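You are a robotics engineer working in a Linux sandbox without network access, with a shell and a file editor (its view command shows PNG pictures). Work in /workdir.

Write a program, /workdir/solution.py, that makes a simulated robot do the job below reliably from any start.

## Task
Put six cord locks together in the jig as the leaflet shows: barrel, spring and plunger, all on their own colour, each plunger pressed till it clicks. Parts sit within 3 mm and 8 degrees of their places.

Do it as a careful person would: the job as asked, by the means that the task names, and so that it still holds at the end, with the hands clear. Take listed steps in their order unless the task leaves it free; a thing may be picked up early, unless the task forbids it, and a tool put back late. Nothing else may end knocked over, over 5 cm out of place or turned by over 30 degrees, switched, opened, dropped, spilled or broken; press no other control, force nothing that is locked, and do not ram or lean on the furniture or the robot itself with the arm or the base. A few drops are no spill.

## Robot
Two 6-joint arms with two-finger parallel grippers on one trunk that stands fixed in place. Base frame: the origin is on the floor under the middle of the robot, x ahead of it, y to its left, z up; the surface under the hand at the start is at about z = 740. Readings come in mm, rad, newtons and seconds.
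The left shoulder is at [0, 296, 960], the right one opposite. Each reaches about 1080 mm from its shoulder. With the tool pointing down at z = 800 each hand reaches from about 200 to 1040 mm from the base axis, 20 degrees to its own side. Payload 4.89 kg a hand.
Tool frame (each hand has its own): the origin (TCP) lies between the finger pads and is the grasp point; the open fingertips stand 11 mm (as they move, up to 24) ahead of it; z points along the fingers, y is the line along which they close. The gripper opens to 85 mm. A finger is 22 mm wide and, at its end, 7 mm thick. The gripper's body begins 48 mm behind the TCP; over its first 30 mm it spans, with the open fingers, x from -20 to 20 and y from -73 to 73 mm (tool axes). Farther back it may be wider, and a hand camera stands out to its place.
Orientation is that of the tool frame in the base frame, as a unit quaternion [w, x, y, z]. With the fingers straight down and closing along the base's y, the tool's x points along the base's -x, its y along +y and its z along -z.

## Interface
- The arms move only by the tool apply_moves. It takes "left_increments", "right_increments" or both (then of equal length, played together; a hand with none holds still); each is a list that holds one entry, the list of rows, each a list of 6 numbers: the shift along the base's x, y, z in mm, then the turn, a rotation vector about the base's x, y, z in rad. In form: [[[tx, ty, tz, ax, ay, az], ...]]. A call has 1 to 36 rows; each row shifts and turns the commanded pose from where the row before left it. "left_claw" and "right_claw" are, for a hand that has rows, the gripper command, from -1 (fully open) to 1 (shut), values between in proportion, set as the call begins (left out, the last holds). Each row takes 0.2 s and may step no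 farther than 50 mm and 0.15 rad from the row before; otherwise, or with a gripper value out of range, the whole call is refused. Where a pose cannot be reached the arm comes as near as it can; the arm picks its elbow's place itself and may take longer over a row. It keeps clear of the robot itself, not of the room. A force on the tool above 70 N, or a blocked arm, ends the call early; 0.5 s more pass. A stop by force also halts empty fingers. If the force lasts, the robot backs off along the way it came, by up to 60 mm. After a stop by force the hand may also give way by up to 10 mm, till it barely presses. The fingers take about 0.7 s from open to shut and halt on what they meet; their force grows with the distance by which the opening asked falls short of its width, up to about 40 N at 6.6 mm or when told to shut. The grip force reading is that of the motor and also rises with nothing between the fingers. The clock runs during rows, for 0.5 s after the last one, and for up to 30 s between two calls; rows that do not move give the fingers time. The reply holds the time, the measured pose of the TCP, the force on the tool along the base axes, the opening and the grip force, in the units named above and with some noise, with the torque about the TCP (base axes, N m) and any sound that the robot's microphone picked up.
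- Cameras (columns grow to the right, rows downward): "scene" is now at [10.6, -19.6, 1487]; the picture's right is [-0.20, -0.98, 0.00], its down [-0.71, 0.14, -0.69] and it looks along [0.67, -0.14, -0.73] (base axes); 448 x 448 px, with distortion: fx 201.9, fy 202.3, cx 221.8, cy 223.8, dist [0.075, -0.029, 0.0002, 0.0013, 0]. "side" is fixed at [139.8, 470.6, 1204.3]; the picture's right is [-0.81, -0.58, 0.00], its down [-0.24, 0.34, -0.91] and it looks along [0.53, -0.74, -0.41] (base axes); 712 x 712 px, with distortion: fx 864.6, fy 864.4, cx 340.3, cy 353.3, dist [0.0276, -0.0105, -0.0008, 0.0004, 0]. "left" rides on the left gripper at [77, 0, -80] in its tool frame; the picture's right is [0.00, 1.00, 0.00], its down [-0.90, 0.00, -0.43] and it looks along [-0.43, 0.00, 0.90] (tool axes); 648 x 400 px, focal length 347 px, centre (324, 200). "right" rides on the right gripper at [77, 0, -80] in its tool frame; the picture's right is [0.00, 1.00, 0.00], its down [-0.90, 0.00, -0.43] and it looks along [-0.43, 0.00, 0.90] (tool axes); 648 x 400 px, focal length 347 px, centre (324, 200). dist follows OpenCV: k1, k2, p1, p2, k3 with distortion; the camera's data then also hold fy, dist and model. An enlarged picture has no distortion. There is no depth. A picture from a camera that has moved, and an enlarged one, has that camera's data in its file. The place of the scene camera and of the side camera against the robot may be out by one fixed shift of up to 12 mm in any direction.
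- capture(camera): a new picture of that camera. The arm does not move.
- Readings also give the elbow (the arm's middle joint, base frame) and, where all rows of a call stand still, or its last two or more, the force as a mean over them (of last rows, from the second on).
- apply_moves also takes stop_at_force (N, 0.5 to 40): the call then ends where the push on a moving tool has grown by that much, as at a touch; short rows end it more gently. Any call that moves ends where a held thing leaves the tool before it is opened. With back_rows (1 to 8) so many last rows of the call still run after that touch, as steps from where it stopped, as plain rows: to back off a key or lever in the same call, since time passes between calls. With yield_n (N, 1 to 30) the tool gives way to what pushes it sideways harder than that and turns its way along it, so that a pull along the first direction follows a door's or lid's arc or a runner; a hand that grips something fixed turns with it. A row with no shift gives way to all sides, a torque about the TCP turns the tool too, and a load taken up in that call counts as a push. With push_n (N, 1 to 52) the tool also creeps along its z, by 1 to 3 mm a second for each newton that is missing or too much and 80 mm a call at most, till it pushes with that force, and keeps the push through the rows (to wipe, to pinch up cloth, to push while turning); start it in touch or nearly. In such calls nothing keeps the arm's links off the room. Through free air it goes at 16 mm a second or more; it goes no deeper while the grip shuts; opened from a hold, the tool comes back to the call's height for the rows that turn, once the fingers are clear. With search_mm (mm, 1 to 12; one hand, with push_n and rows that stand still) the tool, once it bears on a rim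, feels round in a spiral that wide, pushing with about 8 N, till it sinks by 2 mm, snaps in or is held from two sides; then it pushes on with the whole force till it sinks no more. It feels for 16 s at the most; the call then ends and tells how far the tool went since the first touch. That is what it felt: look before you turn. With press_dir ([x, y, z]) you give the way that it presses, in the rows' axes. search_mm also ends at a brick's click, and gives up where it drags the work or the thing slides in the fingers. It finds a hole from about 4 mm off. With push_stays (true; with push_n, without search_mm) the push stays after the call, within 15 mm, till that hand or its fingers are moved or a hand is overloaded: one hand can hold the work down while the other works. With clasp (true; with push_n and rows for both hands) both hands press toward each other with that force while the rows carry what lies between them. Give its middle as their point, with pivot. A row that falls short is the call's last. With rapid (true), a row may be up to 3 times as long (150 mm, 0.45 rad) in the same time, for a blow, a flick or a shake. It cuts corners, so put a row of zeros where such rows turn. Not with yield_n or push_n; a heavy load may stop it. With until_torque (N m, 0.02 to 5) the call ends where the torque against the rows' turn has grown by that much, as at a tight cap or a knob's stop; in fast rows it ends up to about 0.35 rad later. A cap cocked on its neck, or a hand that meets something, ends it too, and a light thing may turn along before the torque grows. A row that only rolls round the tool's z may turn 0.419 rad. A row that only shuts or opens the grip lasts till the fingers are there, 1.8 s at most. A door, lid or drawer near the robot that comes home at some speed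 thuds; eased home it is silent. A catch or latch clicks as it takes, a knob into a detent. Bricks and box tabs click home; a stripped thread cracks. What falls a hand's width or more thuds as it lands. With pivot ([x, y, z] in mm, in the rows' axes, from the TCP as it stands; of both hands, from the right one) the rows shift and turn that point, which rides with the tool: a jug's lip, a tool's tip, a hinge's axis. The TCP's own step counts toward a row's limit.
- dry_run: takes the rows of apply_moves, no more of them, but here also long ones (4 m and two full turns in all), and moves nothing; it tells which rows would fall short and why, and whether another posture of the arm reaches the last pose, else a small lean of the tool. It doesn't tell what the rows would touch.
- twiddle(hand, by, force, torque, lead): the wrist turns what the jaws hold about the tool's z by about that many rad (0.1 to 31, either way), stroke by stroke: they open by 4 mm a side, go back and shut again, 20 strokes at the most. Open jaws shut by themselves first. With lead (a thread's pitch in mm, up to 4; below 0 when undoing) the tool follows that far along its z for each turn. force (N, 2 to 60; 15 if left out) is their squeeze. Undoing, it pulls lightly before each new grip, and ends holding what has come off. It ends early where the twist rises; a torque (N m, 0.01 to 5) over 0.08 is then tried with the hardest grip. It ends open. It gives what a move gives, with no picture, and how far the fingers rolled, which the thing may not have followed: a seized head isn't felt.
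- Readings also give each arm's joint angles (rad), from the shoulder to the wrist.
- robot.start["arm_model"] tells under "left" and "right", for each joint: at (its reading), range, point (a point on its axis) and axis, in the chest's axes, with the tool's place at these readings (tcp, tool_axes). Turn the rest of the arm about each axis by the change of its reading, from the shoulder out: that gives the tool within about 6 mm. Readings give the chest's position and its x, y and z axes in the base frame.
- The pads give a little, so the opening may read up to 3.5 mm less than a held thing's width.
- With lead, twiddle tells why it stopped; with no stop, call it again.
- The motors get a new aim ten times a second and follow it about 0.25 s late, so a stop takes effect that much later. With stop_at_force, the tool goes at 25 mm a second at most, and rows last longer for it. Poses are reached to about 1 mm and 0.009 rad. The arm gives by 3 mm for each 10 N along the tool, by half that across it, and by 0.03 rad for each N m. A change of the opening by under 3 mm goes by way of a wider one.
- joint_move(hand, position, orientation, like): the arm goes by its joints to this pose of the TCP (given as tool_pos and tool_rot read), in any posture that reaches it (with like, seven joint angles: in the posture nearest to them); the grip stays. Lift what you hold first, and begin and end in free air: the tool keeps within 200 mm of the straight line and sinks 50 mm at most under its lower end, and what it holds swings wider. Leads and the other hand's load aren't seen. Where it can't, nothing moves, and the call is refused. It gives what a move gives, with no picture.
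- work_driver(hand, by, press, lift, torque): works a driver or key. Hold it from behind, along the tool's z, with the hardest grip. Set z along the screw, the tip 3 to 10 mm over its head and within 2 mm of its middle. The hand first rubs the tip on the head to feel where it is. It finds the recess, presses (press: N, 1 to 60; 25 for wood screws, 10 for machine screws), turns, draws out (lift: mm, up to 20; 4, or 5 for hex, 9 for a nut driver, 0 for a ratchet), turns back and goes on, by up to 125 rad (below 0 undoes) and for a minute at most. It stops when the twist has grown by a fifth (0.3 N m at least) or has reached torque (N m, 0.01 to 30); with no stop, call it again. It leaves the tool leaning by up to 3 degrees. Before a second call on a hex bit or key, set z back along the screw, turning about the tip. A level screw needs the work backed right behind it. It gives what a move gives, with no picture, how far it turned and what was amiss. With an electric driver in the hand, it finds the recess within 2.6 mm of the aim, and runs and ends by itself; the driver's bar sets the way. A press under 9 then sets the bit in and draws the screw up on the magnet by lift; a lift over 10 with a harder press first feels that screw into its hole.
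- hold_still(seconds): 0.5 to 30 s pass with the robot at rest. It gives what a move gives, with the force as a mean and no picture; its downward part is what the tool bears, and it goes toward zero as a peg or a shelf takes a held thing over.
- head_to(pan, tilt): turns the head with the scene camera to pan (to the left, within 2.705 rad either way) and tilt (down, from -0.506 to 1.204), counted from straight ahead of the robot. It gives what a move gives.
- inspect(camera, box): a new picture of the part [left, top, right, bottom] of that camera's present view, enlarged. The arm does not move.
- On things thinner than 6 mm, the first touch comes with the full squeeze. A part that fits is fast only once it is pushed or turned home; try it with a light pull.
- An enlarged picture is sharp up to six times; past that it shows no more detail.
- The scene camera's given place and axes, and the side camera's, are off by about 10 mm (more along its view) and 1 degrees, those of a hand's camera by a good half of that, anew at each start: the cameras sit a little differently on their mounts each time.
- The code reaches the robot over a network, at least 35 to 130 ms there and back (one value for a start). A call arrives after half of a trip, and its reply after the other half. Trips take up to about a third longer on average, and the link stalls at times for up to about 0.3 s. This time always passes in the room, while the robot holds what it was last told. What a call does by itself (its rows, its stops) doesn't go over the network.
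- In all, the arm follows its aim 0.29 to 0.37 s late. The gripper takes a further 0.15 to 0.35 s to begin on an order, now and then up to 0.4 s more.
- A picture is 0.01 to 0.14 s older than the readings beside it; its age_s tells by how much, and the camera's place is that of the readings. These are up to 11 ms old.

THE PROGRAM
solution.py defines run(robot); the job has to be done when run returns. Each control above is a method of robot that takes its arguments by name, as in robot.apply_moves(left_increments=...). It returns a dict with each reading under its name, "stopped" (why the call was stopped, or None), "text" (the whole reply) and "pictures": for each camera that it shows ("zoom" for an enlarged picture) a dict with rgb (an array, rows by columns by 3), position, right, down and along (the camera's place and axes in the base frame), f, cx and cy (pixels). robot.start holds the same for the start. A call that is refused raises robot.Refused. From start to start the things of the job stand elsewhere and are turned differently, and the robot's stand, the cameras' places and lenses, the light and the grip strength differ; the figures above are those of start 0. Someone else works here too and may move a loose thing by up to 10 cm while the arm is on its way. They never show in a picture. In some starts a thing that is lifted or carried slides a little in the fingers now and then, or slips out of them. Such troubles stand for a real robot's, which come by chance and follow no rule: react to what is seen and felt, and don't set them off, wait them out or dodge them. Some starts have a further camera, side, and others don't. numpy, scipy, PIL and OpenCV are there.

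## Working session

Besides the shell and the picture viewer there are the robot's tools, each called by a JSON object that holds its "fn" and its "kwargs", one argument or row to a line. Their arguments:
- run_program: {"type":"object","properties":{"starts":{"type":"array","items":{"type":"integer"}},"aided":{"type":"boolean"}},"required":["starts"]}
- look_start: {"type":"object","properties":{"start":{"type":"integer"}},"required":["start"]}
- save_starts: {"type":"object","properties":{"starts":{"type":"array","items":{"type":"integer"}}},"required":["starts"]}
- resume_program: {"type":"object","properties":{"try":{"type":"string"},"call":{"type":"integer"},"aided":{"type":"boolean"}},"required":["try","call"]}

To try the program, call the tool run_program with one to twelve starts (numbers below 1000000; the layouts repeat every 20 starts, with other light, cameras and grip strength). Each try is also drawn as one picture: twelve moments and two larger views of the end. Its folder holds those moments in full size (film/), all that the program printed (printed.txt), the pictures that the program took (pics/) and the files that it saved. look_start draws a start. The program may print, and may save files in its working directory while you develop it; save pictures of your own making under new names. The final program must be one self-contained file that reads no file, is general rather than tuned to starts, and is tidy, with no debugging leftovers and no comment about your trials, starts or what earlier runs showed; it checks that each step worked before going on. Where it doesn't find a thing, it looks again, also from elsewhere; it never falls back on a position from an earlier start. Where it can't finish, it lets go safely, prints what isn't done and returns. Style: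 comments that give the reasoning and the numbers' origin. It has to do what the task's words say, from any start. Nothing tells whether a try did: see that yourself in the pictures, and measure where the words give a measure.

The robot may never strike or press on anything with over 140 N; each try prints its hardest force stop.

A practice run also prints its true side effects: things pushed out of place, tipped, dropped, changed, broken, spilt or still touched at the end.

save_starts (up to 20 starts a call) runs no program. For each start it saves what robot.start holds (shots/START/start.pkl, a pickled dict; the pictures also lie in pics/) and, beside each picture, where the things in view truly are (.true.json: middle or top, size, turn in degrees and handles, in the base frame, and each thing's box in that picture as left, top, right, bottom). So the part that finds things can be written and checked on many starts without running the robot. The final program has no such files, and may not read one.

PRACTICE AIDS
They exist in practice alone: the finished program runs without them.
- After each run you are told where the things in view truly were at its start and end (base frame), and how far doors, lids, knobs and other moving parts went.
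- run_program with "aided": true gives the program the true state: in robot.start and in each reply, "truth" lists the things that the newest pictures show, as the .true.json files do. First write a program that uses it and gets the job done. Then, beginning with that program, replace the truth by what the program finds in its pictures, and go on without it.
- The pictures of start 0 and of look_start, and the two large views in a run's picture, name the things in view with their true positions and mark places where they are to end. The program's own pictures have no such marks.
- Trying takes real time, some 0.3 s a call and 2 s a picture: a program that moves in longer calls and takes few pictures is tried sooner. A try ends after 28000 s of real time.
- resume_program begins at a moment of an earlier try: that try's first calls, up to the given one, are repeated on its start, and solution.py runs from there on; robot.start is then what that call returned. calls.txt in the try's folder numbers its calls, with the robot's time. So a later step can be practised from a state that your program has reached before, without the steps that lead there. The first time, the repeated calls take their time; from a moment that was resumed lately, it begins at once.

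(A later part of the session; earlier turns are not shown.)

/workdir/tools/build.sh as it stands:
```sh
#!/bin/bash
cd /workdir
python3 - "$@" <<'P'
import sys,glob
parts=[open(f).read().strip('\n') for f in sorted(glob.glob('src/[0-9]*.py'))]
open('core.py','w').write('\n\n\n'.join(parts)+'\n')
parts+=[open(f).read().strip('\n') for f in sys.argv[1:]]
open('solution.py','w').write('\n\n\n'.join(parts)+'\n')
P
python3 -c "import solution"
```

```bash
cd /workdir && cat src/50_bench.py src/60_plan.py
```

```text
# ------------------------------------------------------------------------------- the map of the bench

CELL = 2.0
MAP_X, MAP_Y = (-380, 236), (-540, 500)  # the hand's range round the jig, in the jig's frame
CLUTTER_TOP = 15.0  # no tray's rim is higher
BLOCK = (34, 66, 14)  # half sizes and height of the wooden block with six holes
TABS = (14, 93, 6)  # the same for the tabs and screws that hold the jig down


def block_pattern(x, y):
    """The wooden block is told from the table only by its holes: d 10, at pitches of 34 and 44."""
    hole = np.hypot(abs(x) - 17, y - 44 * np.clip(np.round(y / 44), -1, 1)) < 5
    return np.where((abs(x) < 30) & (abs(y) < 60), ~hole, np.nan)


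def tints(picture):
    red, green, blue = picture.channels()
    return np.log(np.dstack([red / green, blue / green]))


def mean_view(pictures, images, points):
    """The mean of what the pictures' images show at a 2-D array of points; NaN if none sees it."""
    seen = np.array([picture.sample(image, points) for picture, image in zip(pictures, images)])
    count = np.isfinite(seen).sum(0)
    return np.where(count > 0, np.nansum(seen, 0) / np.maximum(count, 1), np.nan).astype(np.float32)


def distance_map(mask):
    """The distance from each cell to a mask, in mm; below zero inside it."""
    return CELL * np.where(mask, 0.5 - distance_transform_edt(mask), distance_transform_edt(~mask) - 0.5)


def opened(mask, diameter):
    """A mask of cells without the bits that are narrower than `diameter` mm."""
    return cv2.morphologyEx(mask.astype(np.uint8), cv2.MORPH_OPEN, disc(diameter / CELL)) > 0


class Bench:
    """Where the parts are, and what else the hand has to keep clear of."""

    def __init__(self, jig, overviews):
        self.jig, self.height, self.overviews = jig, jig[2, 3], overviews
        self.loose, self.seated = [], []
        beside = to_world(jig, rectangle_edges((70, 110), 4, 0)[0])[None]
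        self.wood = np.nanmedian(mean_view(overviews, map(tints, overviews), beside)[0], 0)
        self.map_table([])

    def add(self, part):
        """Note a loose part, if one was found. It replaces whatever was thought to be in its place."""
        if part is not None:
            self.loose = [other for other in self.loose if other.gap(part) > -2] + [part]
        return part is not None

    def grid(self, z):
        return level_grid(self.jig, MAP_X, MAP_Y, z, CELL)

    def read(self, field, points):
        cells = (to_local(self.jig, points)[..., :2] - (MAP_X[0], MAP_Y[0])) / CELL
        return map_coordinates(field, np.moveaxis(cells, -1, 0), order=1, mode="nearest")

    def wood_share(self, pictures, z):
        """For each cell at a height, the share of the views that see bare wood through it."""
        images = []
        for picture in pictures:
            redder, bluer = abs(tints(picture) - self.wood).transpose(2, 0, 1)
            images.append((bluer < 0.17) & ((redder < 0.12) | (picture.rgb[..., 0] > 245)))  # red clips in sunlight
        return mean_view(pictures, images, self.grid(z))

    def map_table(self, pictures):
        """Find the table top. Where it ends, behind the jig or to its right, something tall may stand."""
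        wood = ~opened(~opened(self.wood_share(self.overviews + pictures, 0) > 0.2, 10), 32)  # parts leave no bays
        x, y = np.arange(*MAP_X, CELL), np.arange(*MAP_Y, CELL)
        far = np.max(np.where(wood, x[:, None], -np.inf), 0)
        # The leaflet stands askew by up to 35 mm; wood that ends much nearer only ends at a tray.
        far = np.clip(far, np.median(far[abs(y) < 150]) - 35, x[-2])
        right = np.median(y[wood.argmax(1)][abs(x) < 100])
        low = (x[:, None] <= far) & (y >= right)
        self.table = low & np.maximum.accumulate(wood, 0)
        self.tall = distance_map(~low)
        # The leaflet leans back by 68 mm for each 100 of height; bottles and boxes stand beyond 215.
        self.taller = distance_map((x[:, None] > np.clip(215, far, far + 60)) | (y < right))

    def leeway(self, points):
        """How near some points come to the wall, the leaflet or what stands beside it."""
        height = np.clip((points[:, 2] - self.height) / 100, 0, 1)
        return np.min((1 - height) * self.read(self.tall, points) + height * self.read(self.taller, points))

    def map_clutter(self, pictures):
        """Find the trays' rims, the block and whatever else is neither wood nor a known part."""
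        for picture, part in product(pictures, self.loose + self.seated):
            picture.hide(to_world(part.pose, part.shape.points), 2)
        self.boxes = [(self.jig, (*JIG_HALF, JIG_TOP)), (self.jig, TABS)]
        wood = self.wood_share(pictures, 10)
        self.bare = distance_map(~(wood >= 0.3) | ~self.table)
        other = (wood < 0.3) & self.table & (self.box_distance(self.grid(0)) > 5)
        self.clutter = distance_map(opened(other, 6) & (self.bare > -16))  # farther in lies a tray's floor
        shades = [np.log(picture.channels()[0]) for picture in pictures]
        shades = [shade - cv2.GaussianBlur(shade, (0, 0), 10) for shade in shades]
        score, block = match_pattern(lambda points: 100 * mean_view(pictures, shades, points), block_pattern,
                                     shifted(self.jig, BLOCK[2] * UP), 260, np.arange(-90, 90, 3) * DEG, CELL)
        if score > 0.6:
            self.boxes.append((shifted(block, -BLOCK[2] * UP), BLOCK))

    def spots(self, pictures, colour):
        """Places where all views show something of a colour, the likeliest first."""
        images = [likeness(picture, colour, 1.2) for picture in pictures]
        blur, least = (2.5, 0.15) if colour == "steel" else (5, 0.4)
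        votes = np.max([cv2.GaussianBlur(np.nan_to_num(mean_view(pictures, images, self.grid(z))), (0, 0), blur / CELL)
                        for z in (8, 16, 24)], 0)
        grid = self.grid(12)
        x, y, _ = abs(to_local(self.jig, grid)).transpose(2, 0, 1)
        votes[(x < 12) & (y < JIG_HALF[1])] *= 0.4  # the labels and their print get many votes too
        peaks = (votes > least) & (votes == cv2.dilate(votes, disc(20 / CELL))) & self.table & (self.tall > 5)
        return grid[peaks][np.argsort(-votes[peaks])]

    def box_distance(self, points):
        distances = []
        for pose, (half_x, half_y, top) in self.boxes:
            x, y, z = np.moveaxis(to_local(pose, points), -1, 0)
            distances.append(slab_distance(slab_distance(abs(x) - half_x, abs(y) - half_y), z - top))
        return np.min(distances, 0)

    def room(self, points, but=None):
        """How near some points come to the jig, the clutter or any part but one."""
        distances = [self.box_distance(points),
                     slab_distance(self.read(self.clutter, points), points[:, 2] - self.height - CLUTTER_TOP)]
        low, high = points.min(0) - 30, points.max(0) + 30
        distances += [part.distance(points) for part in self.loose + self.seated
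                      if part is not but and np.all((low < part.middle) & (part.middle < high))]
        return np.min(distances)
# ----------------------------------------------------------------------------- paths, views and grasps

HEADROOM = 62.0  # over the table; a finished lock, the highest thing on it, measures 57
CARRY = HEADROOM + 26  # a held barrel hangs 21 mm below the fingertips
LEANS = (0, 15, -15, 25, -25, 35, -35, 45, -45, 55, -55)  # degrees


@dataclass
class Grasp:
    part: Part
    hold: np.ndarray  # the tool's pose in the part's frame
    width: float
    opening: float
    goal: np.ndarray  # the pose that the part is to be brought to
    cost: float = 0.0


def pinches(part):
    """Ways to shut the fingers on a part: (line, width, points of contact 0.5 mm apart, cost)."""
    shape, axis = part.shape, part.pose[:3, 2]
    ways = []
    for (length, width, bottom, top, _), turn in product(shape.slabs, range(0, 360, 15 if shape is SPRING else 90)):
        line = (part.pose @ attitude(turn, 0))[:3, 1]
        # Flat sides turn a part true to the fingers, so they are better than round ends.
        round_ends = turn % 180 > 0 and length > width
        ways.append((line, length if round_ends else width, np.arange(bottom + 1, top - 0.9, 0.5)[:, None] * axis,
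                     0.8 * round_ends))
    if abs(axis[2]) < 0.5:
        across = within(shape.slabs[0][1] / 2 - 1, 0.5)[:, None] * unit(np.cross(axis, UP))
        ways += [(side * axis, 2 * shape.top, across, 0.8) for side in (-1, 1)]
    return [way for way in ways if abs(way[0][2]) < 0.4]


def tip_height(tools, widths):
    """The height of the lowest corner of the open fingertips, for many tool poses."""
    x, y, z, height = tools[:, 2].T
    return height + tip_depth(20) * z - 11 * abs(x) - (widths / 2 + 11) * abs(y)


def holds_on(part, leans):
    """Ways to hold a part, leaning sideways or not: the tool's poses, the widths gripped, and costs."""
    points = to_world(part.pose, part.shape.points) - part.middle
    aside, rise, _ = lattice(within(21, 1.5), np.arange(*np.percentile(points[:, 2], (0, 100)), 1.5), 0).T
    found = []
    for (line, width, contact, cost), lean in product(pinches(part), leans):
        level = unit(np.cross(line, UP))
        upward = np.cross(level, line)
        tool = pose_of(turn=lean * DEG * line)
        tool[:3, :3] = tool[:3, :3] @ np.c_[-level, line, -upward]
        tool[:3, 3] = -tip_depth(width) * tool[:3, 2]
        tips = np.outer(aside, level) + np.outer(rise - tip_height(tool[None], width), upward / upward[2])
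        x, _, z = np.moveaxis((contact - tips[:, None]) @ tool[:3, :3], -1, 0)
        shares = np.clip(np.minimum(11 - abs(x), -z) / 4, 0, 1)  # contact counts fully 4 mm inside the pads
        firm = shares.sum(1) / 2
        off_centre = (abs(np.sum(shares * x, 1)) + abs(shares @ contact @ level)) / np.maximum(2 * firm, 1)
        costs = (cost + np.maximum(6 - firm, 0) / 3 + off_centre / 12
                 + abs(points[:, 2].max() - rise - part.shape.grip) / 15)
        # A plunger can be held by its stem only where the fingers stay clear of its head.
        x, _, z = np.moveaxis((points[abs(points @ line) > width / 2 + 0.5] - tips[:, None]) @ tool[:3, :3], -1, 0)
        usable = (firm > 2) & ~np.any((abs(x) < 12) & (z < 1), 1)
        found += [(shifted(tool, part.middle + tip), width, cost) for tip, cost in zip(tips[usable], costs[usable])]
    return map(np.array, zip(*found))


@cache
def viewpoints():
    """Poses that show the origin from 14 to 50 degrees off the vertical, their rays, and costs."""
    leans = [(0, 0)] + [size * DEG * np.array([np.cos(way), np.sin(way)])
                        for size in (15, 30, 45) for way in np.arange(8) * np.pi / 4]
    tools = np.array([viewing_pose(tool_pose((0, 0, 0), yaw, lean), np.zeros(3), distance, across) for
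                      yaw, lean, distance, across in product(np.arange(8) * np.pi / 4, leans, (215, 280), (-170, 0, 170))])
    eyes = (tools @ CAMERA)[:, :3, 3]
    slant = np.arccos(unit(eyes)[:, 2])
    costs = abs(slant - 28 * DEG) + (np.linalg.norm(eyes, axis=1) - 215) / 60
    usable = abs(slant - 32 * DEG) < 18 * DEG
    return tools[usable], unit(eyes)[usable], costs[usable]


def resting_poses(part, tilt, places):
    """Poses, at all yaws, in which a part rests at a tilt on some places."""
    # Turned over about its own x, an upside-down part comes to lie on its flat side.
    axis = unit(np.cross(UP, part.pose[:3, 2])) if 1e-4 < part.tilt < 170 * DEG else part.pose[:3, 0]
    turned = pose_of(turn=(tilt - part.tilt) * axis) @ shifted(part.pose, -part.middle)
    return [flat_pose(*(place - part.at(turned).foot * UP), yaw * DEG) @ turned
            for place, yaw in product(places, range(0, 360, 30))]


class Planner:
    """Chooses poses and paths that the arm reaches without touching anything."""

    def __init__(self, hand, bench):
        self.hand, self.bench = hand, bench

    def fits(self, tool, opening):
        """Whether the arm reaches a pose with its links clear of the table, the wall and the leaflet."""
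        solution = self.hand.linkage.solve(tool)
        if solution is None or any(min(a[2], b[2]) - radius < self.bench.height + HEADROOM
                                   for a, b, radius in solution[1][:-1]):
            return False
        bodies = [(np.linspace(a, b, 6), radius + 10) for a, b, radius in solution[1]]
        bodies.append((to_world(tool, hand_points(round(opening))), 5))
        return all(self.bench.leeway(points) > margin for points, margin in bodies)

    def height(self, tool, opening):
        return to_world(tool, hand_points(round(opening)))[:, 2].min() - self.bench.height

    def above(self, tool, opening):
        """A pose raised to where a held part passes over everything."""
        return shifted(tool, max(CARRY - self.height(tool, opening), 0) * UP)

    def passable(self, start, end, opening):
        return all(self.fits(pose, opening) and self.height(pose, opening) > HEADROOM
                   for pose in self.hand.linkage.path(start, end)[::-1])

    def home(self, tool):
        """The upright pose over the jig with a tool's yaw; the hand can turn freely there."""
        return tool_pose(to_world(self.bench.jig, (-20, 0, CARRY + 30)), yaw_and_lean(tool)[0])

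    def reaches(self, tool, opening):
        return (self.fits(tool, opening) and self.fits(self.home(tool), opening)
                and self.passable(self.home(tool), self.above(tool, opening), opening))

    def route(self, goal):
        """Paths to a pose that the arm reaches: straight if that is clear, else by way of the jig."""
        start, direct = self.hand.pose, self.passable(self.hand.pose, goal, self.hand.opening)
        stops = [start, goal] if direct else [start, self.home(start), self.home(goal), goal]
        return [self.hand.linkage.path(a, b) for a, b in zip(stops, stops[1:])]

    def effort(self, tools):
        """A cost for leaning the tool and, much less, for turning it from where it is."""
        return 3 * np.arccos(np.clip(-tools[..., 2, 2], -1, 1)) - 0.1 * tools[..., :3, 0] @ self.hand.pose[:3, 0]

    def viewpoint(self, point, earlier):
        """A pose that shows a point obliquely and, if the arm can, 35 degrees away from earlier views."""
        tools, rays, costs = viewpoints()
        for picture in earlier:
            apart = np.arccos(np.clip(rays @ unit(picture.eye - point), -1, 1))
            costs = costs + np.interp(apart, np.array([15, 20, 35]) * DEG, (1e3, 3, 0))
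        costs = costs + self.effort(tools)
        for k in np.argsort(costs)[:np.sum(costs < 100)]:
            tool = shifted(tools[k], point)
            if self.height(tool, OPEN) > HEADROOM + 5 and self.reaches(tool, OPEN):
                return tool
        return None

    def room(self, tool, width, opening, part):
        """How near the hand comes to anything but a part while it opens or shuts on it."""
        points = to_world(tool, np.vstack([hand_points(round(width)), hand_points(round(opening))]))
        return self.bench.room(points[points[:, 2] < self.bench.height + HEADROOM + 10], part)

    def grasp(self, part, goals, leans):
        """The best grasp that brings a part to one of some equally tilted poses, or None."""
        tools, widths, costs = holds_on(part, leans)
        holds = np.linalg.inv(part.pose) @ tools
        # At the goal, the part has to meet the floor before the fingers do.
        usable = tip_height(goals[0] @ holds, widths) > part.at(goals[0]).foot + 0.8
        for ends in (tools, goals[0] @ holds):
            costs = costs + self.effort(ends) / 2
            usable &= (-ends[:, 2, 2] > np.cos(62 * DEG)) & (abs(ends[:, 2, 1]) < 0.4)
            usable &= (ends @ CAMERA)[:, 2, 3] > self.bench.height + 36  # its housing reaches 25 mm lower
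        best, least, hopeless = None, np.inf, set()
        for k in np.flatnonzero(usable)[np.argsort(costs[usable])]:
            tool, hold, width, way = tools[k], holds[k], widths[k], tools[k, :3, :3].tobytes()
            if costs[k] >= least or way in hopeless:
                continue
            # Wide open fingers forgive more, narrow ones fit into tighter places.
            cost, opening = min((np.interp(self.room(tool, width, width + play, part), (1.1, 1.2, 4), (1e3, 1.4, 0))
                                 + costs[k] + (14 - play) / 20, width + play) for play in (14, 7))
            if cost < min(least, 100):
                ends = sorted(goals, key=lambda goal: -round((goal @ hold)[:3, 1] @ tool[:3, 1], 3))
                goal = next((goal for goal in (ends if self.reaches(tool, opening) else ())
                             if self.room(goal @ hold, width, width + 7, part) > 0.5
                             and self.reaches(goal @ hold, width + 7)), None)
                if goal is None:
                    hopeless.add(way)
                else:
                    best, least = Grasp(part, hold, width, opening, goal, cost), cost
        return best

    def free_places(self):
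        """Up to three points on bare stretches of the table near the jig, where the hand can work."""
        bench, places = self.bench, []
        points = bench.grid(0)[::5, ::5].reshape(-1, 3)
        free = np.min([bench.read(bench.bare, points), bench.box_distance(points)]
                      + [other.distance(points + 5 * UP) for other in bench.loose], 0)
        score = np.minimum(free, 45) - np.linalg.norm(points - bench.jig[:3, 3], axis=1) / 30
        for point in points[np.argsort(-score)[:300]]:
            if len(places) < 3 and all(np.linalg.norm(point - place) > 60 for place in places):
                if all(self.reaches(tool_pose(point + 40 * UP, yaw * DEG), 45) for yaw in (-90, 0, 90)):
                    places.append(point)
        if not places:
            raise Stuck("there is no free place on the table")
        return places

    def stand_up(self, part, places):
        """A grasp that stands a part on one of some places, or None. A spring may stand on either end."""
        tilts = (0, np.pi) if part.shape is SPRING and part.tilt > 45 * DEG else (0,)
        grasps = [self.grasp(part, resting_poses(part, tilt, places), LEANS) for tilt in tilts]
        return min(filter(None, grasps), key=lambda grasp: grasp.cost, default=None)

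    def ferry(self, part):
        """A grasp that stands a part on a free place, or lays it where it can then be stood up; or None."""
        places = self.free_places()
        grasp = self.stand_up(part, places)
        for place in places:
            if grasp is None and part.tilt > 45 * DEG:
                goals = [goal for goal in resting_poses(part, 90 * DEG, [place]) if self.stand_up(part.at(goal), places)]
                grasp = self.grasp(part, goals, LEANS) if goals else None
        return grasp

    def overhead(self, point):
        """A pose that shows a point from straight above, or None."""
        turns = [flat_pose(0, 0, 0, yaw) @ tool_pose((0, 0, 0), 0, (0, 17.3 * DEG))  # 17.3: the ray's own slant
                 for yaw in (yaw_and_lean(self.hand.pose)[0], 0, 90 * DEG, -90 * DEG)]
        tools = [viewing_pose(turned, point, 165) for turned in turns]
        return next((tool for tool in tools if self.reaches(tool, self.hand.opening)), None)
```

```bash
cd /workdir && cat src/70_job.py
```

```text
# ------------------------------------------------------------------------------------------- the job

class Missed(Exception):
    """A step did not work; the parts may no longer be where they were seen."""


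@dataclass(eq=False)
class Lock:
    colour: str
    pocket: np.ndarray
    has: int = 0  # how many of its parts are in

    def part(self, shape):
        """A part as it sits in this lock."""
        return Part(shape, "steel" if shape is SPRING else self.colour, shifted(self.pocket, shape.seated * UP))

    def lacks(self):
        return [self.part(shape) for shape in STEPS[self.has:]]


def read_labels(picture, jig):
    """The six locks to be made, each of the colour of the label beside its pocket."""
    locks = []
    for y in POCKET_COLUMNS:
        points = level_grid(jig, (-5, 5), (y - 20, y + 20), JIG_TOP, 1)
        scale = picture.scale(jig[:3, 3])
        colour = max(COLOURS, key=lambda colour: np.nanmean(picture.sample(likeness(picture, colour, scale), points)))
        locks += [Lock(colour, jig @ flat_pose(x, y, 0, 90 * DEG)) for x in POCKET_ROWS]
    if {lock.colour for lock in locks} != set(COLOURS):
        raise Stuck("the jig's labels could not be read")
    return locks


class Job:
    def __init__(self, hand):
        self.hand = hand
        self.held = None  # the part in the fingers, in the tool's frame
        self.gripped = 0.0  # the fingers' opening on it
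        jig, picture = calibrate(hand, spot_jig(hand.robot))
        self.locks = read_labels(picture, jig)
        overviews = []
        for yaw in (-90, 0):
            hand.move(tool_pose(to_world(jig, 330 * UP), yaw * DEG), rest=2)
            overviews.append(hand.picture())
        self.bench = Bench(jig, overviews)
        self.planner = Planner(hand, self.bench)

    def record(self, lock, count):
        lock.has = count
        self.bench.seated = [lock.part(shape) for lock in self.locks for shape in STEPS[:lock.has]]

    # ---- moving

    def mind_grip(self):
        before, self.gripped = self.gripped, self.hand.opening
        if self.held is not None and abs(self.gripped - before) > 2.5:
            raise Missed(f"the {self.held} has slipped")

    def follow(self, *legs, rest=0):
        arrived = self.hand.follow(*legs, rest=rest)
        self.mind_grip()
        if not arrived:
            raise Missed(f"the hand was stopped ({self.hand.reply['stopped']})")

    def rise(self):
        goal = self.planner.above(self.hand.pose, self.hand.opening)
        if goal[2, 3] - self.hand.pose[2, 3] > 5:
            self.follow(self.hand.linkage.path(self.hand.pose, goal))

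    def travel(self, goal):
        self.follow(*self.planner.route(goal), rest=2)

    def lower(self, position, force=4, step=5):
        """Go to a position below, ready to stop at a touch. Gives how far above it a touch came."""
        touched = self.hand.feel(position - self.hand.pose[:3, 3], force, step)
        self.mind_grip()
        return self.hand.pose[2, 3] - position[2] if touched else 0.0

    def hover(self, position, tolerance):
        if self.lower(position) > 5:
            raise Missed("something is in the hand's way")
        self.hand.settle(position, tolerance)
        self.mind_grip()

    # ---- looking

    def close_up(self, point, span):
        """An enlarged picture in which the parts that are already in their places don't count."""
        picture = self.hand.picture(point, span)
        for part in self.bench.seated:
            if part.shape is not SPRING:
                picture.hide(to_world(part.pose, part.shape.points), 1)
        return picture

    def examine(self, spot, colour):
        """The part of a colour at a spot, from two close views; None if there is none."""
        pictures = []
        for _ in range(2):
            tool = self.planner.viewpoint(spot, pictures)
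            if tool is None:
                return None
            self.travel(tool)
            pictures.append(self.close_up(spot, 85))
        part = recognise_spring(pictures, spot) if colour == "steel" else recognise_plastic(pictures, colour, spot)
        if part is None or not -3 < part.foot - self.bench.height < 20:
            return None
        # The table's height is known better than a part's; all other floors are at least 4 mm higher.
        gap = part.foot - self.bench.height
        return part.at(shifted(part.pose, -gap * UP)) if gap < 2 else part

    def missing(self):
        """The names of the parts that are still needed and have not been found."""
        needed = Counter(str(part) for lock in self.locks for part in lock.lacks())
        return list((needed - Counter(map(str, self.bench.loose))).elements())

    def survey(self, shift, yaw):
        """Overlapping pictures of the whole bench, from 250 mm above it."""
        pictures = []
        for lane, y in enumerate((-225, -70, 90, 255)):
            for x in (-175, -55, 65)[::-1 if lane % 2 else 1]:
                tools = (tool_pose(to_world(self.bench.jig, np.add(shift, (x * inward, y * inward, 170))), yaw)
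                         for inward in (1, 0.9, 0.8, 0.7))
                tool = next((tool for tool in tools if self.planner.reaches(tool, OPEN)), None)
                if tool is not None:
                    self.travel(tool)
                    pictures.append(self.hand.picture())
        for picture, part in product(pictures, self.bench.seated):
            picture.hide(to_world(part.pose, part.shape.points), 2)
        return pictures

    def take_stock(self):
        """Find the loose parts. While some are missing, look again from other places."""
        bench = self.bench
        self.hand.set_opening(OPEN)
        for shift, yaw in (((0, 0, 0), 0), ((-50, 60, 0), 0), ((-20, 20, 0), 90 * DEG)):
            pictures = self.survey(shift, yaw)
            bench.map_table(pictures)
            for colour in COLOURS + ("steel",):
                for spot in bench.spots(pictures, colour)[:20]:
                    known = any(part.colour == colour and part.distance(spot) < 3 for part in bench.loose)
                    if not known and any(name.startswith(colour) for name in self.missing()):
                        bench.add(self.examine(spot, colour))
            bench.map_clutter(pictures)
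            if not self.missing():
                break

    def check(self, lock):
        """Look into a lock from above, take out what sits amiss, and note which parts are in."""
        mouth = to_world(lock.pocket, RIM * UP)
        for _ in range(2):
            tool = self.planner.overhead(mouth)
            if tool is None:
                raise Stuck("the arm can't bring its camera over the jig")
            self.travel(tool)
            picture = self.hand.picture(mouth, 50)
            barrel = confirm(lock.part(BARREL), picture, 1.5)
            content = barrel and look_into(barrel, picture)
            if content in ("nothing", "spring"):
                return self.record(lock, 1 + (content == "spring"))
            if content and not lock.lacks():  # its plunger has clicked
                return None
            if not lock.lacks() or not self.uncover(lock):
                break
        return self.record(lock, 0)

    # ---- handling

    def pick(self, grasp):
        """Close the fingers on a part."""
        hand, part = self.hand, grasp.part
        self.bench.loose.remove(part)
        hand.set_opening(grasp.opening)
        self.travel(self.planner.above(part.pose @ grasp.hold, grasp.opening))
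        part = confirm(part, self.close_up(part.middle, 75), 2.5)
        if part is None:
            raise Missed(f"the {grasp.part} is no longer where it was")
        tool = part.pose @ grasp.hold
        top = to_world(part.pose, part.shape.points)[:, 2].max() - self.bench.height
        self.hover(tool[:3, 3] + (top + 5 - self.planner.height(tool, grasp.opening)) * UP, 0.9)
        if self.lower(tool[:3, 3], step=2) > 3:
            raise Missed(f"the fingers met something beside the {part}")
        hand.settle(tool[:3, 3], 0.9)
        hand.set_opening(0)
        if not -3.5 < hand.opening - grasp.width < 2:  # the pads give by up to 3.5 mm
            raise Missed(f"the {part} is not in the fingers")
        self.take(part, grasp.hold)

    def take(self, part, hold):
        """Note how a part sits in the fingers, which centre it and turn it true as they shut."""
        self.held, self.gripped = part.at(np.linalg.inv(self.hand.pose) @ part.pose), self.hand.opening
        self.held.pose[:3, :3], self.held.pose[1, 3] = hold[:3, :3].T, 0

    def carry(self, goal):
        """Bring the held part over a pose. Gives the position of the tool with the part in that pose."""
        tool = goal @ np.linalg.inv(self.held.pose)
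        self.rise()
        self.travel(self.planner.above(tool, self.hand.opening))
        return tool[:3, 3]

    def let_go(self):
        self.held = None
        self.hand.set_opening(self.hand.opening + 7)
        self.rise()

    def set_down(self, goal):
        """Put the held part on the table, by feel, and see how it has come to rest."""
        position = self.carry(goal)
        if not self.lower(position + 7 * UP):
            self.lower(position - 15 * UP, force=2.5, step=1)
        spot, colour = to_world(self.hand.pose, self.held.middle), self.held.colour
        self.let_go()
        self.hand.set_opening(OPEN)
        part = self.examine(spot, colour)
        if part is None:
            raise Missed("a part is not where it was put down")
        part.parked = part.tilt < 10 * DEG
        self.bench.add(part)

    def put_back(self):
        """Put the held part on a free place, the way up that it hangs."""
        planner, opening = self.planner, self.hand.opening
        part, hold = self.held.at(self.hand.pose @ self.held.pose), np.linalg.inv(self.held.pose)
        goals = [goal for goal in resting_poses(part, part.tilt, planner.free_places())
                 if planner.reaches(goal @ hold, opening + 7)]
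        if not goals:
            raise Stuck(f"the {part} can't be put back")
        self.set_down(max(goals, key=lambda goal: min(planner.room(goal @ hold, opening, opening + 7, None), 5)
                          - planner.effort(goal @ hold)))

    def uncover(self, lock):
        """Pinch just over a barrel's rim, and put aside what sticks out of it. Tells whether anything did."""
        hand = self.hand
        hand.set_opening(38)
        tool = tool_pose(to_world(lock.pocket, (RIM + 1.5 + tip_depth(0)) * UP), yaw_of(lock.pocket))
        self.travel(self.planner.above(tool, hand.opening))
        self.lower(tool[:3, 3], step=2)
        hand.set_opening(0)
        if hand.opening < 4:
            self.let_go()
            return False
        part = lock.part(PLUNGER if hand.opening > 13 else SPRING)
        self.take(part.at(shifted(lock.pocket, RIM * UP)), np.linalg.inv(lock.pocket) @ tool)
        self.put_back()
        return True

    def insert(self, shape, home):
        """Bring the held part from just over its seat into it. Tells whether it got there."""
        hand = self.hand
        if shape is SPRING:
            # The fingers don't fit into the barrel: they stop over its rim, and the spring drops.
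            home = np.r_[home[:2], self.bench.height + RIM + 1.5 + tip_depth(shape.width)]
            if self.lower(home, step=1) > 2:
                return False
            hand.settle(home, 0.45)
            return True
        # The arm gives by 3 mm for each 10 N, so the aim lies beyond the seat. A plunger clicks at 5 N.
        hand.heard = ""
        for force in (10, 20):
            short = self.lower(home - 9 * UP, force, step=1) - 9
            if "snap" in hand.heard if shape is PLUNGER else short < 2.5:
                return True
        return False

    def fit(self, grasp, lock):
        """Put a part into its place in a lock."""
        hand, shape = self.hand, grasp.part.shape
        self.pick(grasp)
        before = hand.picture(to_world(hand.pose, self.held.middle), 60)
        home = self.carry(grasp.goal)
        edge = JIG_TOP if shape is BARREL else RIM
        over = home + (self.bench.height + edge + 5 - grasp.part.at(grasp.goal).foot) * UP
        self.hover(over, 0.6)
        if slide(self.held, before, hand.picture(to_world(hand.pose, self.held.middle), 60)) > 1.9:
            print(f"The {grasp.part} has slid in the fingers and is taken afresh.")
            return self.put_back()
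        if not self.insert(shape, home):
            raise Missed(f"the {grasp.part} does not go into its place")
        self.let_go()
        step = lock.has + 1
        self.record(lock, step)
        self.check(lock)
        if lock.has < step:
            raise Missed(f"the {grasp.part} is not in its place")

    # ---- the order of work

    def advance(self, locks):
        """Put the next part into one of some locks, or move a part so that this becomes possible."""
        bench = self.bench
        nearest = sorted(bench.loose, key=lambda part: np.linalg.norm(part.middle - bench.jig[:3, 3]))
        wanted, hindering = [], []
        for lock in locks:
            place = lock.lacks()[0]
            parts = [part for part in nearest if str(part) == str(place)]
            wanted += parts
            hindering += [part for part in nearest if part.gap(lock.part(BARREL)) < 12]
            if any(part.gap(lock.part(BARREL)) < 2 for part in hindering):
                continue
            if place.shape is SPRING:
                goals = [shifted(place.pose, (RIM - SPRING.seated) * UP) @ attitude(yaw, 0) for yaw in range(0, 360, 15)]
            else:
                goals = [place.pose @ attitude(yaw, 0) for yaw in (0, 180)]
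            for part in parts:
                grasp = part.tilt < 10 * DEG and self.planner.grasp(part, goals, leans=[0])
                if grasp:
                    self.fit(grasp, lock)
                    return True
        hindering += [part for part in wanted if not part.parked]
        hindering += [part for part in nearest if not part.parked and any(part.gap(other) < 40 for other in hindering)]
        for part in dict.fromkeys(hindering):
            grasp = self.planner.ferry(part)
            if grasp:
                self.pick(grasp)
                self.set_down(grasp.goal)
                return True
        return False

    def recover(self):
        """Empty the hand, then see what is in the unfinished locks and what lies about."""
        if self.held is not None and self.hand.opening > 4:
            self.put_back()
        self.let_go()
        for lock in self.locks:
            if 0 < lock.has < len(STEPS):
                self.check(lock)
        self.take_stock()

    def work(self):
        """All barrels, then all springs, then all plungers, as the leaflet has it."""
        locks, unsure, dead_ends = self.locks, True, Counter()
        for _ in range(70):  # 18 parts, each moved up to three times, and some mishaps
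            locks = [lock for lock in locks if lock.lacks()]
            if not locks:
                break
            due = [lock for lock in locks if lock.has == min(lock.has for lock in locks)]
            try:
                if unsure:
                    self.recover()
                    unsure = False
                elif not self.advance(due):
                    # Forget what was seen and look afresh, twice; then go on with the other locks.
                    dead_ends.update(due)
                    locks = [lock for lock in locks if dead_ends[lock] < 3]
                    self.bench.loose, unsure = [], True
            except Missed as mishap:
                print(f"Looking again, as {mishap}.")
                unsure = True
        for lock in self.locks:
            if not lock.lacks():
                self.check(lock)

    def withdraw(self):
        """Leave the hand empty and well above the bench."""
        if self.held is not None:
            self.lower(np.r_[self.hand.pose[:2, 3], self.bench.height], force=3, step=2)
        self.let_go()
        self.travel(tool_pose(to_world(self.bench.jig, (-60, 0, 250)), 0))


def park_left(robot):
    """Put the left hand beside its shoulder, out of the right arm's way."""
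    shift = np.array([350, 520, 1100]) - robot.start["left_tool_pos"]
    rows = int(np.linalg.norm(shift) / 35) + 1
    robot.apply_moves(left_increments=[[[*(shift / rows).tolist(), 0, 0, 0]] * rows])


def run(robot):
    try:
        park_left(robot)
        job = Job(Hand(robot))
    except (Stuck, robot.Refused) as reason:
        print(f"Nothing is done: {reason}.")
        return
    for task in (job.work, job.withdraw):
        try:
            task()
        except (Stuck, Missed, robot.Refused) as reason:
            print(f"Stopped: {reason}.")
    lacking = [f"the {part.shape.name} of a {lock.colour} lock" for lock in job.locks for part in lock.lacks()]
    print("Not done: " + ", ".join(lacking) + "." if lacking else "All six cord locks are put together.")
```

```bash
cd /workdir && cat tools/rec.py tools/xlib.py tmp/x2.py
```

```text
import pickle as _pickle, traceback as _traceback, builtins as _b, time as _time
_out = None
_rec = None
def _fmt(v):
    if isinstance(v, (float, np.floating)): return '%.2f' % v
    if isinstance(v, np.ndarray): return '[' + ' '.join('%.1f' % x for x in v.ravel()) + ']'
    if isinstance(v, Part): return '%s %s t%.0f y%.1f' % (v, _fmt(v.middle), v.tilt / DEG, yaw_of(v.pose) / DEG)
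    return str(v)
def log(*values):
    _out.write('%d ' % len(_rec.log) + ' '.join(map(_fmt, values)) + '\n'); _out.flush()
def print(*values):
    log('PRINT', *values); _b.print(len(_rec.log), *map(_fmt, values))
class Recorder:
    def __init__(s, robot):
        s._r = robot; s.start = robot.start; s.Refused = robot.Refused; s.log = [('start', {}, s._pack(robot.start))]; s.calls = 0
    def _pack(s, r):
        r = dict(r)
        if r.get('pictures'):
            r['pictures'] = {k: dict(p, rgb=cv2.imencode('.png', p['rgb'], [cv2.IMWRITE_PNG_COMPRESSION, 1])[1]) for k, p in r['pictures'].items()}
        return r
    def __getattr__(s, name):
        def call(**kw):
            try: r = getattr(s._r, name)(**kw)
            except s.Refused as e:
                s.log.append((name, kw, {'refused': str(e)})); raise
            s.log.append((name, kw, s._pack(r)))
            if r.get('stopped') and 'as was asked' not in r['stopped']: log('STOP', r['stopped'][:150])
            if r.get('heard') and r['heard'] != 'snap': log('HEARD', r['heard'])
            return r
        return call
_score = [0]
def _wrap(owner, name, after=None, before=None):
    d = globals() if owner is None else None
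    f = d[name] if d else getattr(owner, name)
    def g(*a, **k):
        if before: before(*a, **k)
        r = f(*a, **k)
        if after: after(r, *a, **k)
        return r
    if d: d[name] = g
    else: setattr(owner, name, g)
def _keep(r, *a, **k): _score.append(r[0])
def _best():
    s = max(_score); _score[:] = [0]; return float(s)
_states = {}
def _state(job, *a):
    b = job.bench
    _states[len(_rec.log)] = _pickle.dumps(dict(loose=[(p.shape.name, p.colour, p.pose) for p in b.loose], locks=[(l.colour, l.pocket, l.has) for l in job.locks],
        mount=job.hand.mount_error, balance=job.hand.balance, jig=b.jig, boxes=b.boxes, wood=b.wood, table=b.table,
        **{k: getattr(b, k).astype(np.float16) for k in ('tall', 'taller', 'bare', 'clutter')}))
_wrap(None, 'match_coil', _keep); _wrap(None, 'fit_outline', _keep)
_wrap(None, 'calibrate', lambda r, h, j: log('jig', r[0][:3, 3], yaw_of(r[0]) / DEG, h.mount_error[:3], h.mount_error[3:] / DEG))
_wrap(Job, 'examine', lambda r, s, spot, c: log('examine', c, spot, '->', r, _best()))
_wrap(None, 'confirm', lambda r, p, P, t: log('  confirm', p, '->', r and r.middle - p.middle, _best()))
_wrap(None, 'look_into', lambda r, *a: log('  into', r, _best()))
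_wrap(Job, 'uncover', lambda r, *a: log('  uncover', r))
_wrap(None, 'slide', lambda r, *a: log('  slide', r))
_wrap(Job, 'take_stock', lambda r, s: log('stock', s.missing(), len(s.bench.loose), 'boxes', len(s.bench.boxes)))
_wrap(Job, 'advance', before=_state)
_wrap(Job, 'pick', lambda r, s, g: log('  held', s.held.middle, s.hand.opening), lambda s, g: log('pick', g.part, 'lean', yaw_and_lean(g.part.pose @ g.hold)[1] / DEG, 'hold', g.hold[:3, 3], g.width, g.opening, 'to', g.part.at(g.goal)))
_wrap(Job, 'insert', lambda r, s, shape, home: log('  insert', r, s.hand.pose[:3, 3] - home, s.hand.force, s.hand.opening, s.hand.heard))
_run = run
def run(robot):
    global _rec, _out
    _out = open('dev.txt', 'w')
    _rec = Recorder(robot)
    try: _run(_rec)
    except Exception: print(_traceback.format_exc()[-1500:])
    finally: _pickle.dump(_rec.log, open('log.pkl', 'wb')); _pickle.dump(_states, open('states.pkl', 'wb'))
def truth_near(job, p, name='spring', r=40):
    return [(t['centre'], t['yaw'], t['tilt']) for t in job.hand.reply.get('truth', []) if name in t['name'] and np.hypot(*(np.array(t['centre']) - p)[:2]) < r]
def corner(job):
    return float(tip_height(job.hand.pose[None], 9.4)[0] - job.bench.height)
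def corner_tool(point, direction, lean=45):
    """lowest corner at point; hand comes from level direction (angle), camera high"""
    t = flat_pose(0, 0, 0, direction) @ tool_pose((0, 0, 0), 0, (0, lean * DEG))
    c = to_world(t, [(11, 0, 24.2), (-11, 0, 24.2)]); c = c[c[:, 2].argmin()]
    return shifted(t, point - c)
def restore(robot, path, call=None):
    S = _pickle.load(open(path + '/states.pkl', 'rb')); L = _pickle.load(open(path + '/log.pkl', 'rb'))
    s = _pickle.loads(S[max(k for k in S if call is None or k <= call)])
    now = robot.start; robot.start = L[0][2]; hand = Hand(robot); robot.start = now
    hand.mount_error = s['mount']; hand.balance = s['balance']; hand.send([np.zeros(6)])
    b = Bench.__new__(Bench); b.jig = s['jig']; b.height = b.jig[2, 3]; b.boxes = s['boxes']; b.wood = s['wood']; b.table = s['table']
    for n in ('tall', 'taller', 'bare', 'clutter'): setattr(b, n, s[n].astype(float))
    sh = {x.name: x for x in STEPS}; b.loose = [Part(sh[n], col, p) for n, col, p in s['loose']]
    caps = [i for i, x in enumerate(L) if x[0] == 'capture'][1:3]; b.overviews = []
    for i in caps:
        class R:
            start = L[0][2]
            def capture(s, **k): return {'pictures': {k: dict(p, rgb=cv2.imdecode(p['rgb'], 1)) for k, p in L[i][2]['pictures'].items()}}
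        h = Hand(R()); h.reply = L[i - 1][2]; h.mount_error = hand.mount_error; h.balance = hand.balance; b.overviews.append(h.picture())
    job = Job.__new__(Job); job.hand = hand; job.bench = b; job.held = None; job.gripped = 0; job.locks = [Lock(*l) for l in s['locks']]; job.record(job.locks[0], job.locks[0].has)
    job.planner = Planner(hand, b)
    return job
def scoop(job, lock, direction, opening=14, force=8, shift=(0, 0, 0)):
    hand = job.hand; c = to_world(lock.pocket, np.add((0, 0, JIG_TOP + 4), shift))
    tool = next((t for t in (corner_tool(c, direction + d) for d in (0, np.pi)) if job.planner.reaches(t, opening)), None)
    if tool is None: print('unreachable'); return False
    hand.set_opening(opening)
    job.travel(job.planner.above(tool, opening)); job.hover(tool[:3, 3], 0.45)
    log('cam z', (tool @ CAMERA)[2, 3] - job.bench.height, 'err', hand.pose[:3, 3] - tool[:3, 3], 'open', hand.opening, truth_near(job, c))
    job.lower(tool[:3, 3] - 16 * UP, force, 1)
    print('down', corner(job), hand.pose[:2, 3] - tool[:2, 3], hand.force, truth_near(job, c))
    hand.set_opening(0); hand.send([np.zeros(6)])
    print('shut', corner(job), hand.opening, hand.force, truth_near(job, c))
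    hand.picture(c, 50)
    hand.send([[0, 0, 2, 0, 0, 0]] * 8)
    print('up', corner(job), hand.opening, hand.force, truth_near(job, c))
    return hand.opening > 4
def dive(job, lock, psi, opening, push=4, shift=(0, 0, 0), lean=45):
    hand = job.hand; c = to_world(lock.pocket, np.add((0, 0, JIG_TOP + 3), shift)); direction = yaw_of(lock.pocket) + psi * DEG
    tools = [t for t in (corner_tool(c, direction + d, lean) for d in (0, np.pi)) if job.planner.reaches(t, opening)]
    if not tools: print('unreachable', psi); return c
    tool = max(tools, key=lambda t: t[:3, 0] @ hand.pose[:3, 0])
    hand.set_opening(opening - 0.3)
    if np.linalg.norm(hand.pose[:3, 3] - tool[:3, 3]) > 30 or hand.pose[:3, 0] @ tool[:3, 0] < 0.9:
        job.rise(); job.travel(job.planner.above(tool, opening)); job.hover(tool[:3, 3], 0.45)
    else:
        hand.send([[0, 0, 8, 0, 0, 0]]); hand.move(tool); hand.settle(tool[:3, 3], 0.45)
    job.lower(tool[:3, 3] - 16 * UP, 8, 1); a = corner(job)
    hand.send([[0, 0, -push / 4, 0, 0, 0]] * 4 + [[0] * 6] * 2)
    print('dive', psi, opening, 'corner', a, corner(job), 'xy', hand.pose[:2, 3] - tool[:2, 3], 'F', hand.force, 'w', hand.opening, truth_near(job, c, r=15))
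    return c
def bite(job, c, width=0):
    hand = job.hand
    hand.set_opening(width); hand.send([np.zeros(6)])
    print(' shut', corner(job), hand.opening, hand.force, truth_near(job, c, r=15))
    hand.send([[0, 0, 2, 0, 0, 0]] * 10)
    print(' up', corner(job), hand.opening, hand.force, truth_near(job, c, r=15))
    return hand.opening > max(width + 1.5, 4)
def lock_at(job, x, y): return min(job.locks, key=lambda l: np.hypot(l.pocket[0, 3] - x, l.pocket[1, 3] - y))
def _run(robot):
    job = restore(robot, '/workdir/runs/014_start9'); hand = job.hand
    lock = lock_at(job, 771, -178)
    for psi, opening in ((35, 10.3), (45, 11.5), (45, 12.5), (60, 12.5), (70, 14)):
        dive(job, lock, psi, opening); hand.send([[0, 0, 6, 0, 0, 0]] * 2)
    for xy, tries in (((719, -230), (46, 55, 70)), ((771, -230), (45, 55, 70))):
        lock = lock_at(job, *xy)
        for psi in tries:
            c = dive(job, lock, psi, 10.3 if psi < 60 else 13)
            if bite(job, c):
                job.lower(hand.pose[:3, 3] - 14 * UP); hand.set_opening(13); hand.send([[0, 0, 6, 0, 0, 0]] * 2)
```

```bash
cd /workdir && tools/build.sh tools/rec.py && wc -l solution.py
```

```text
1595 solution.py
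```

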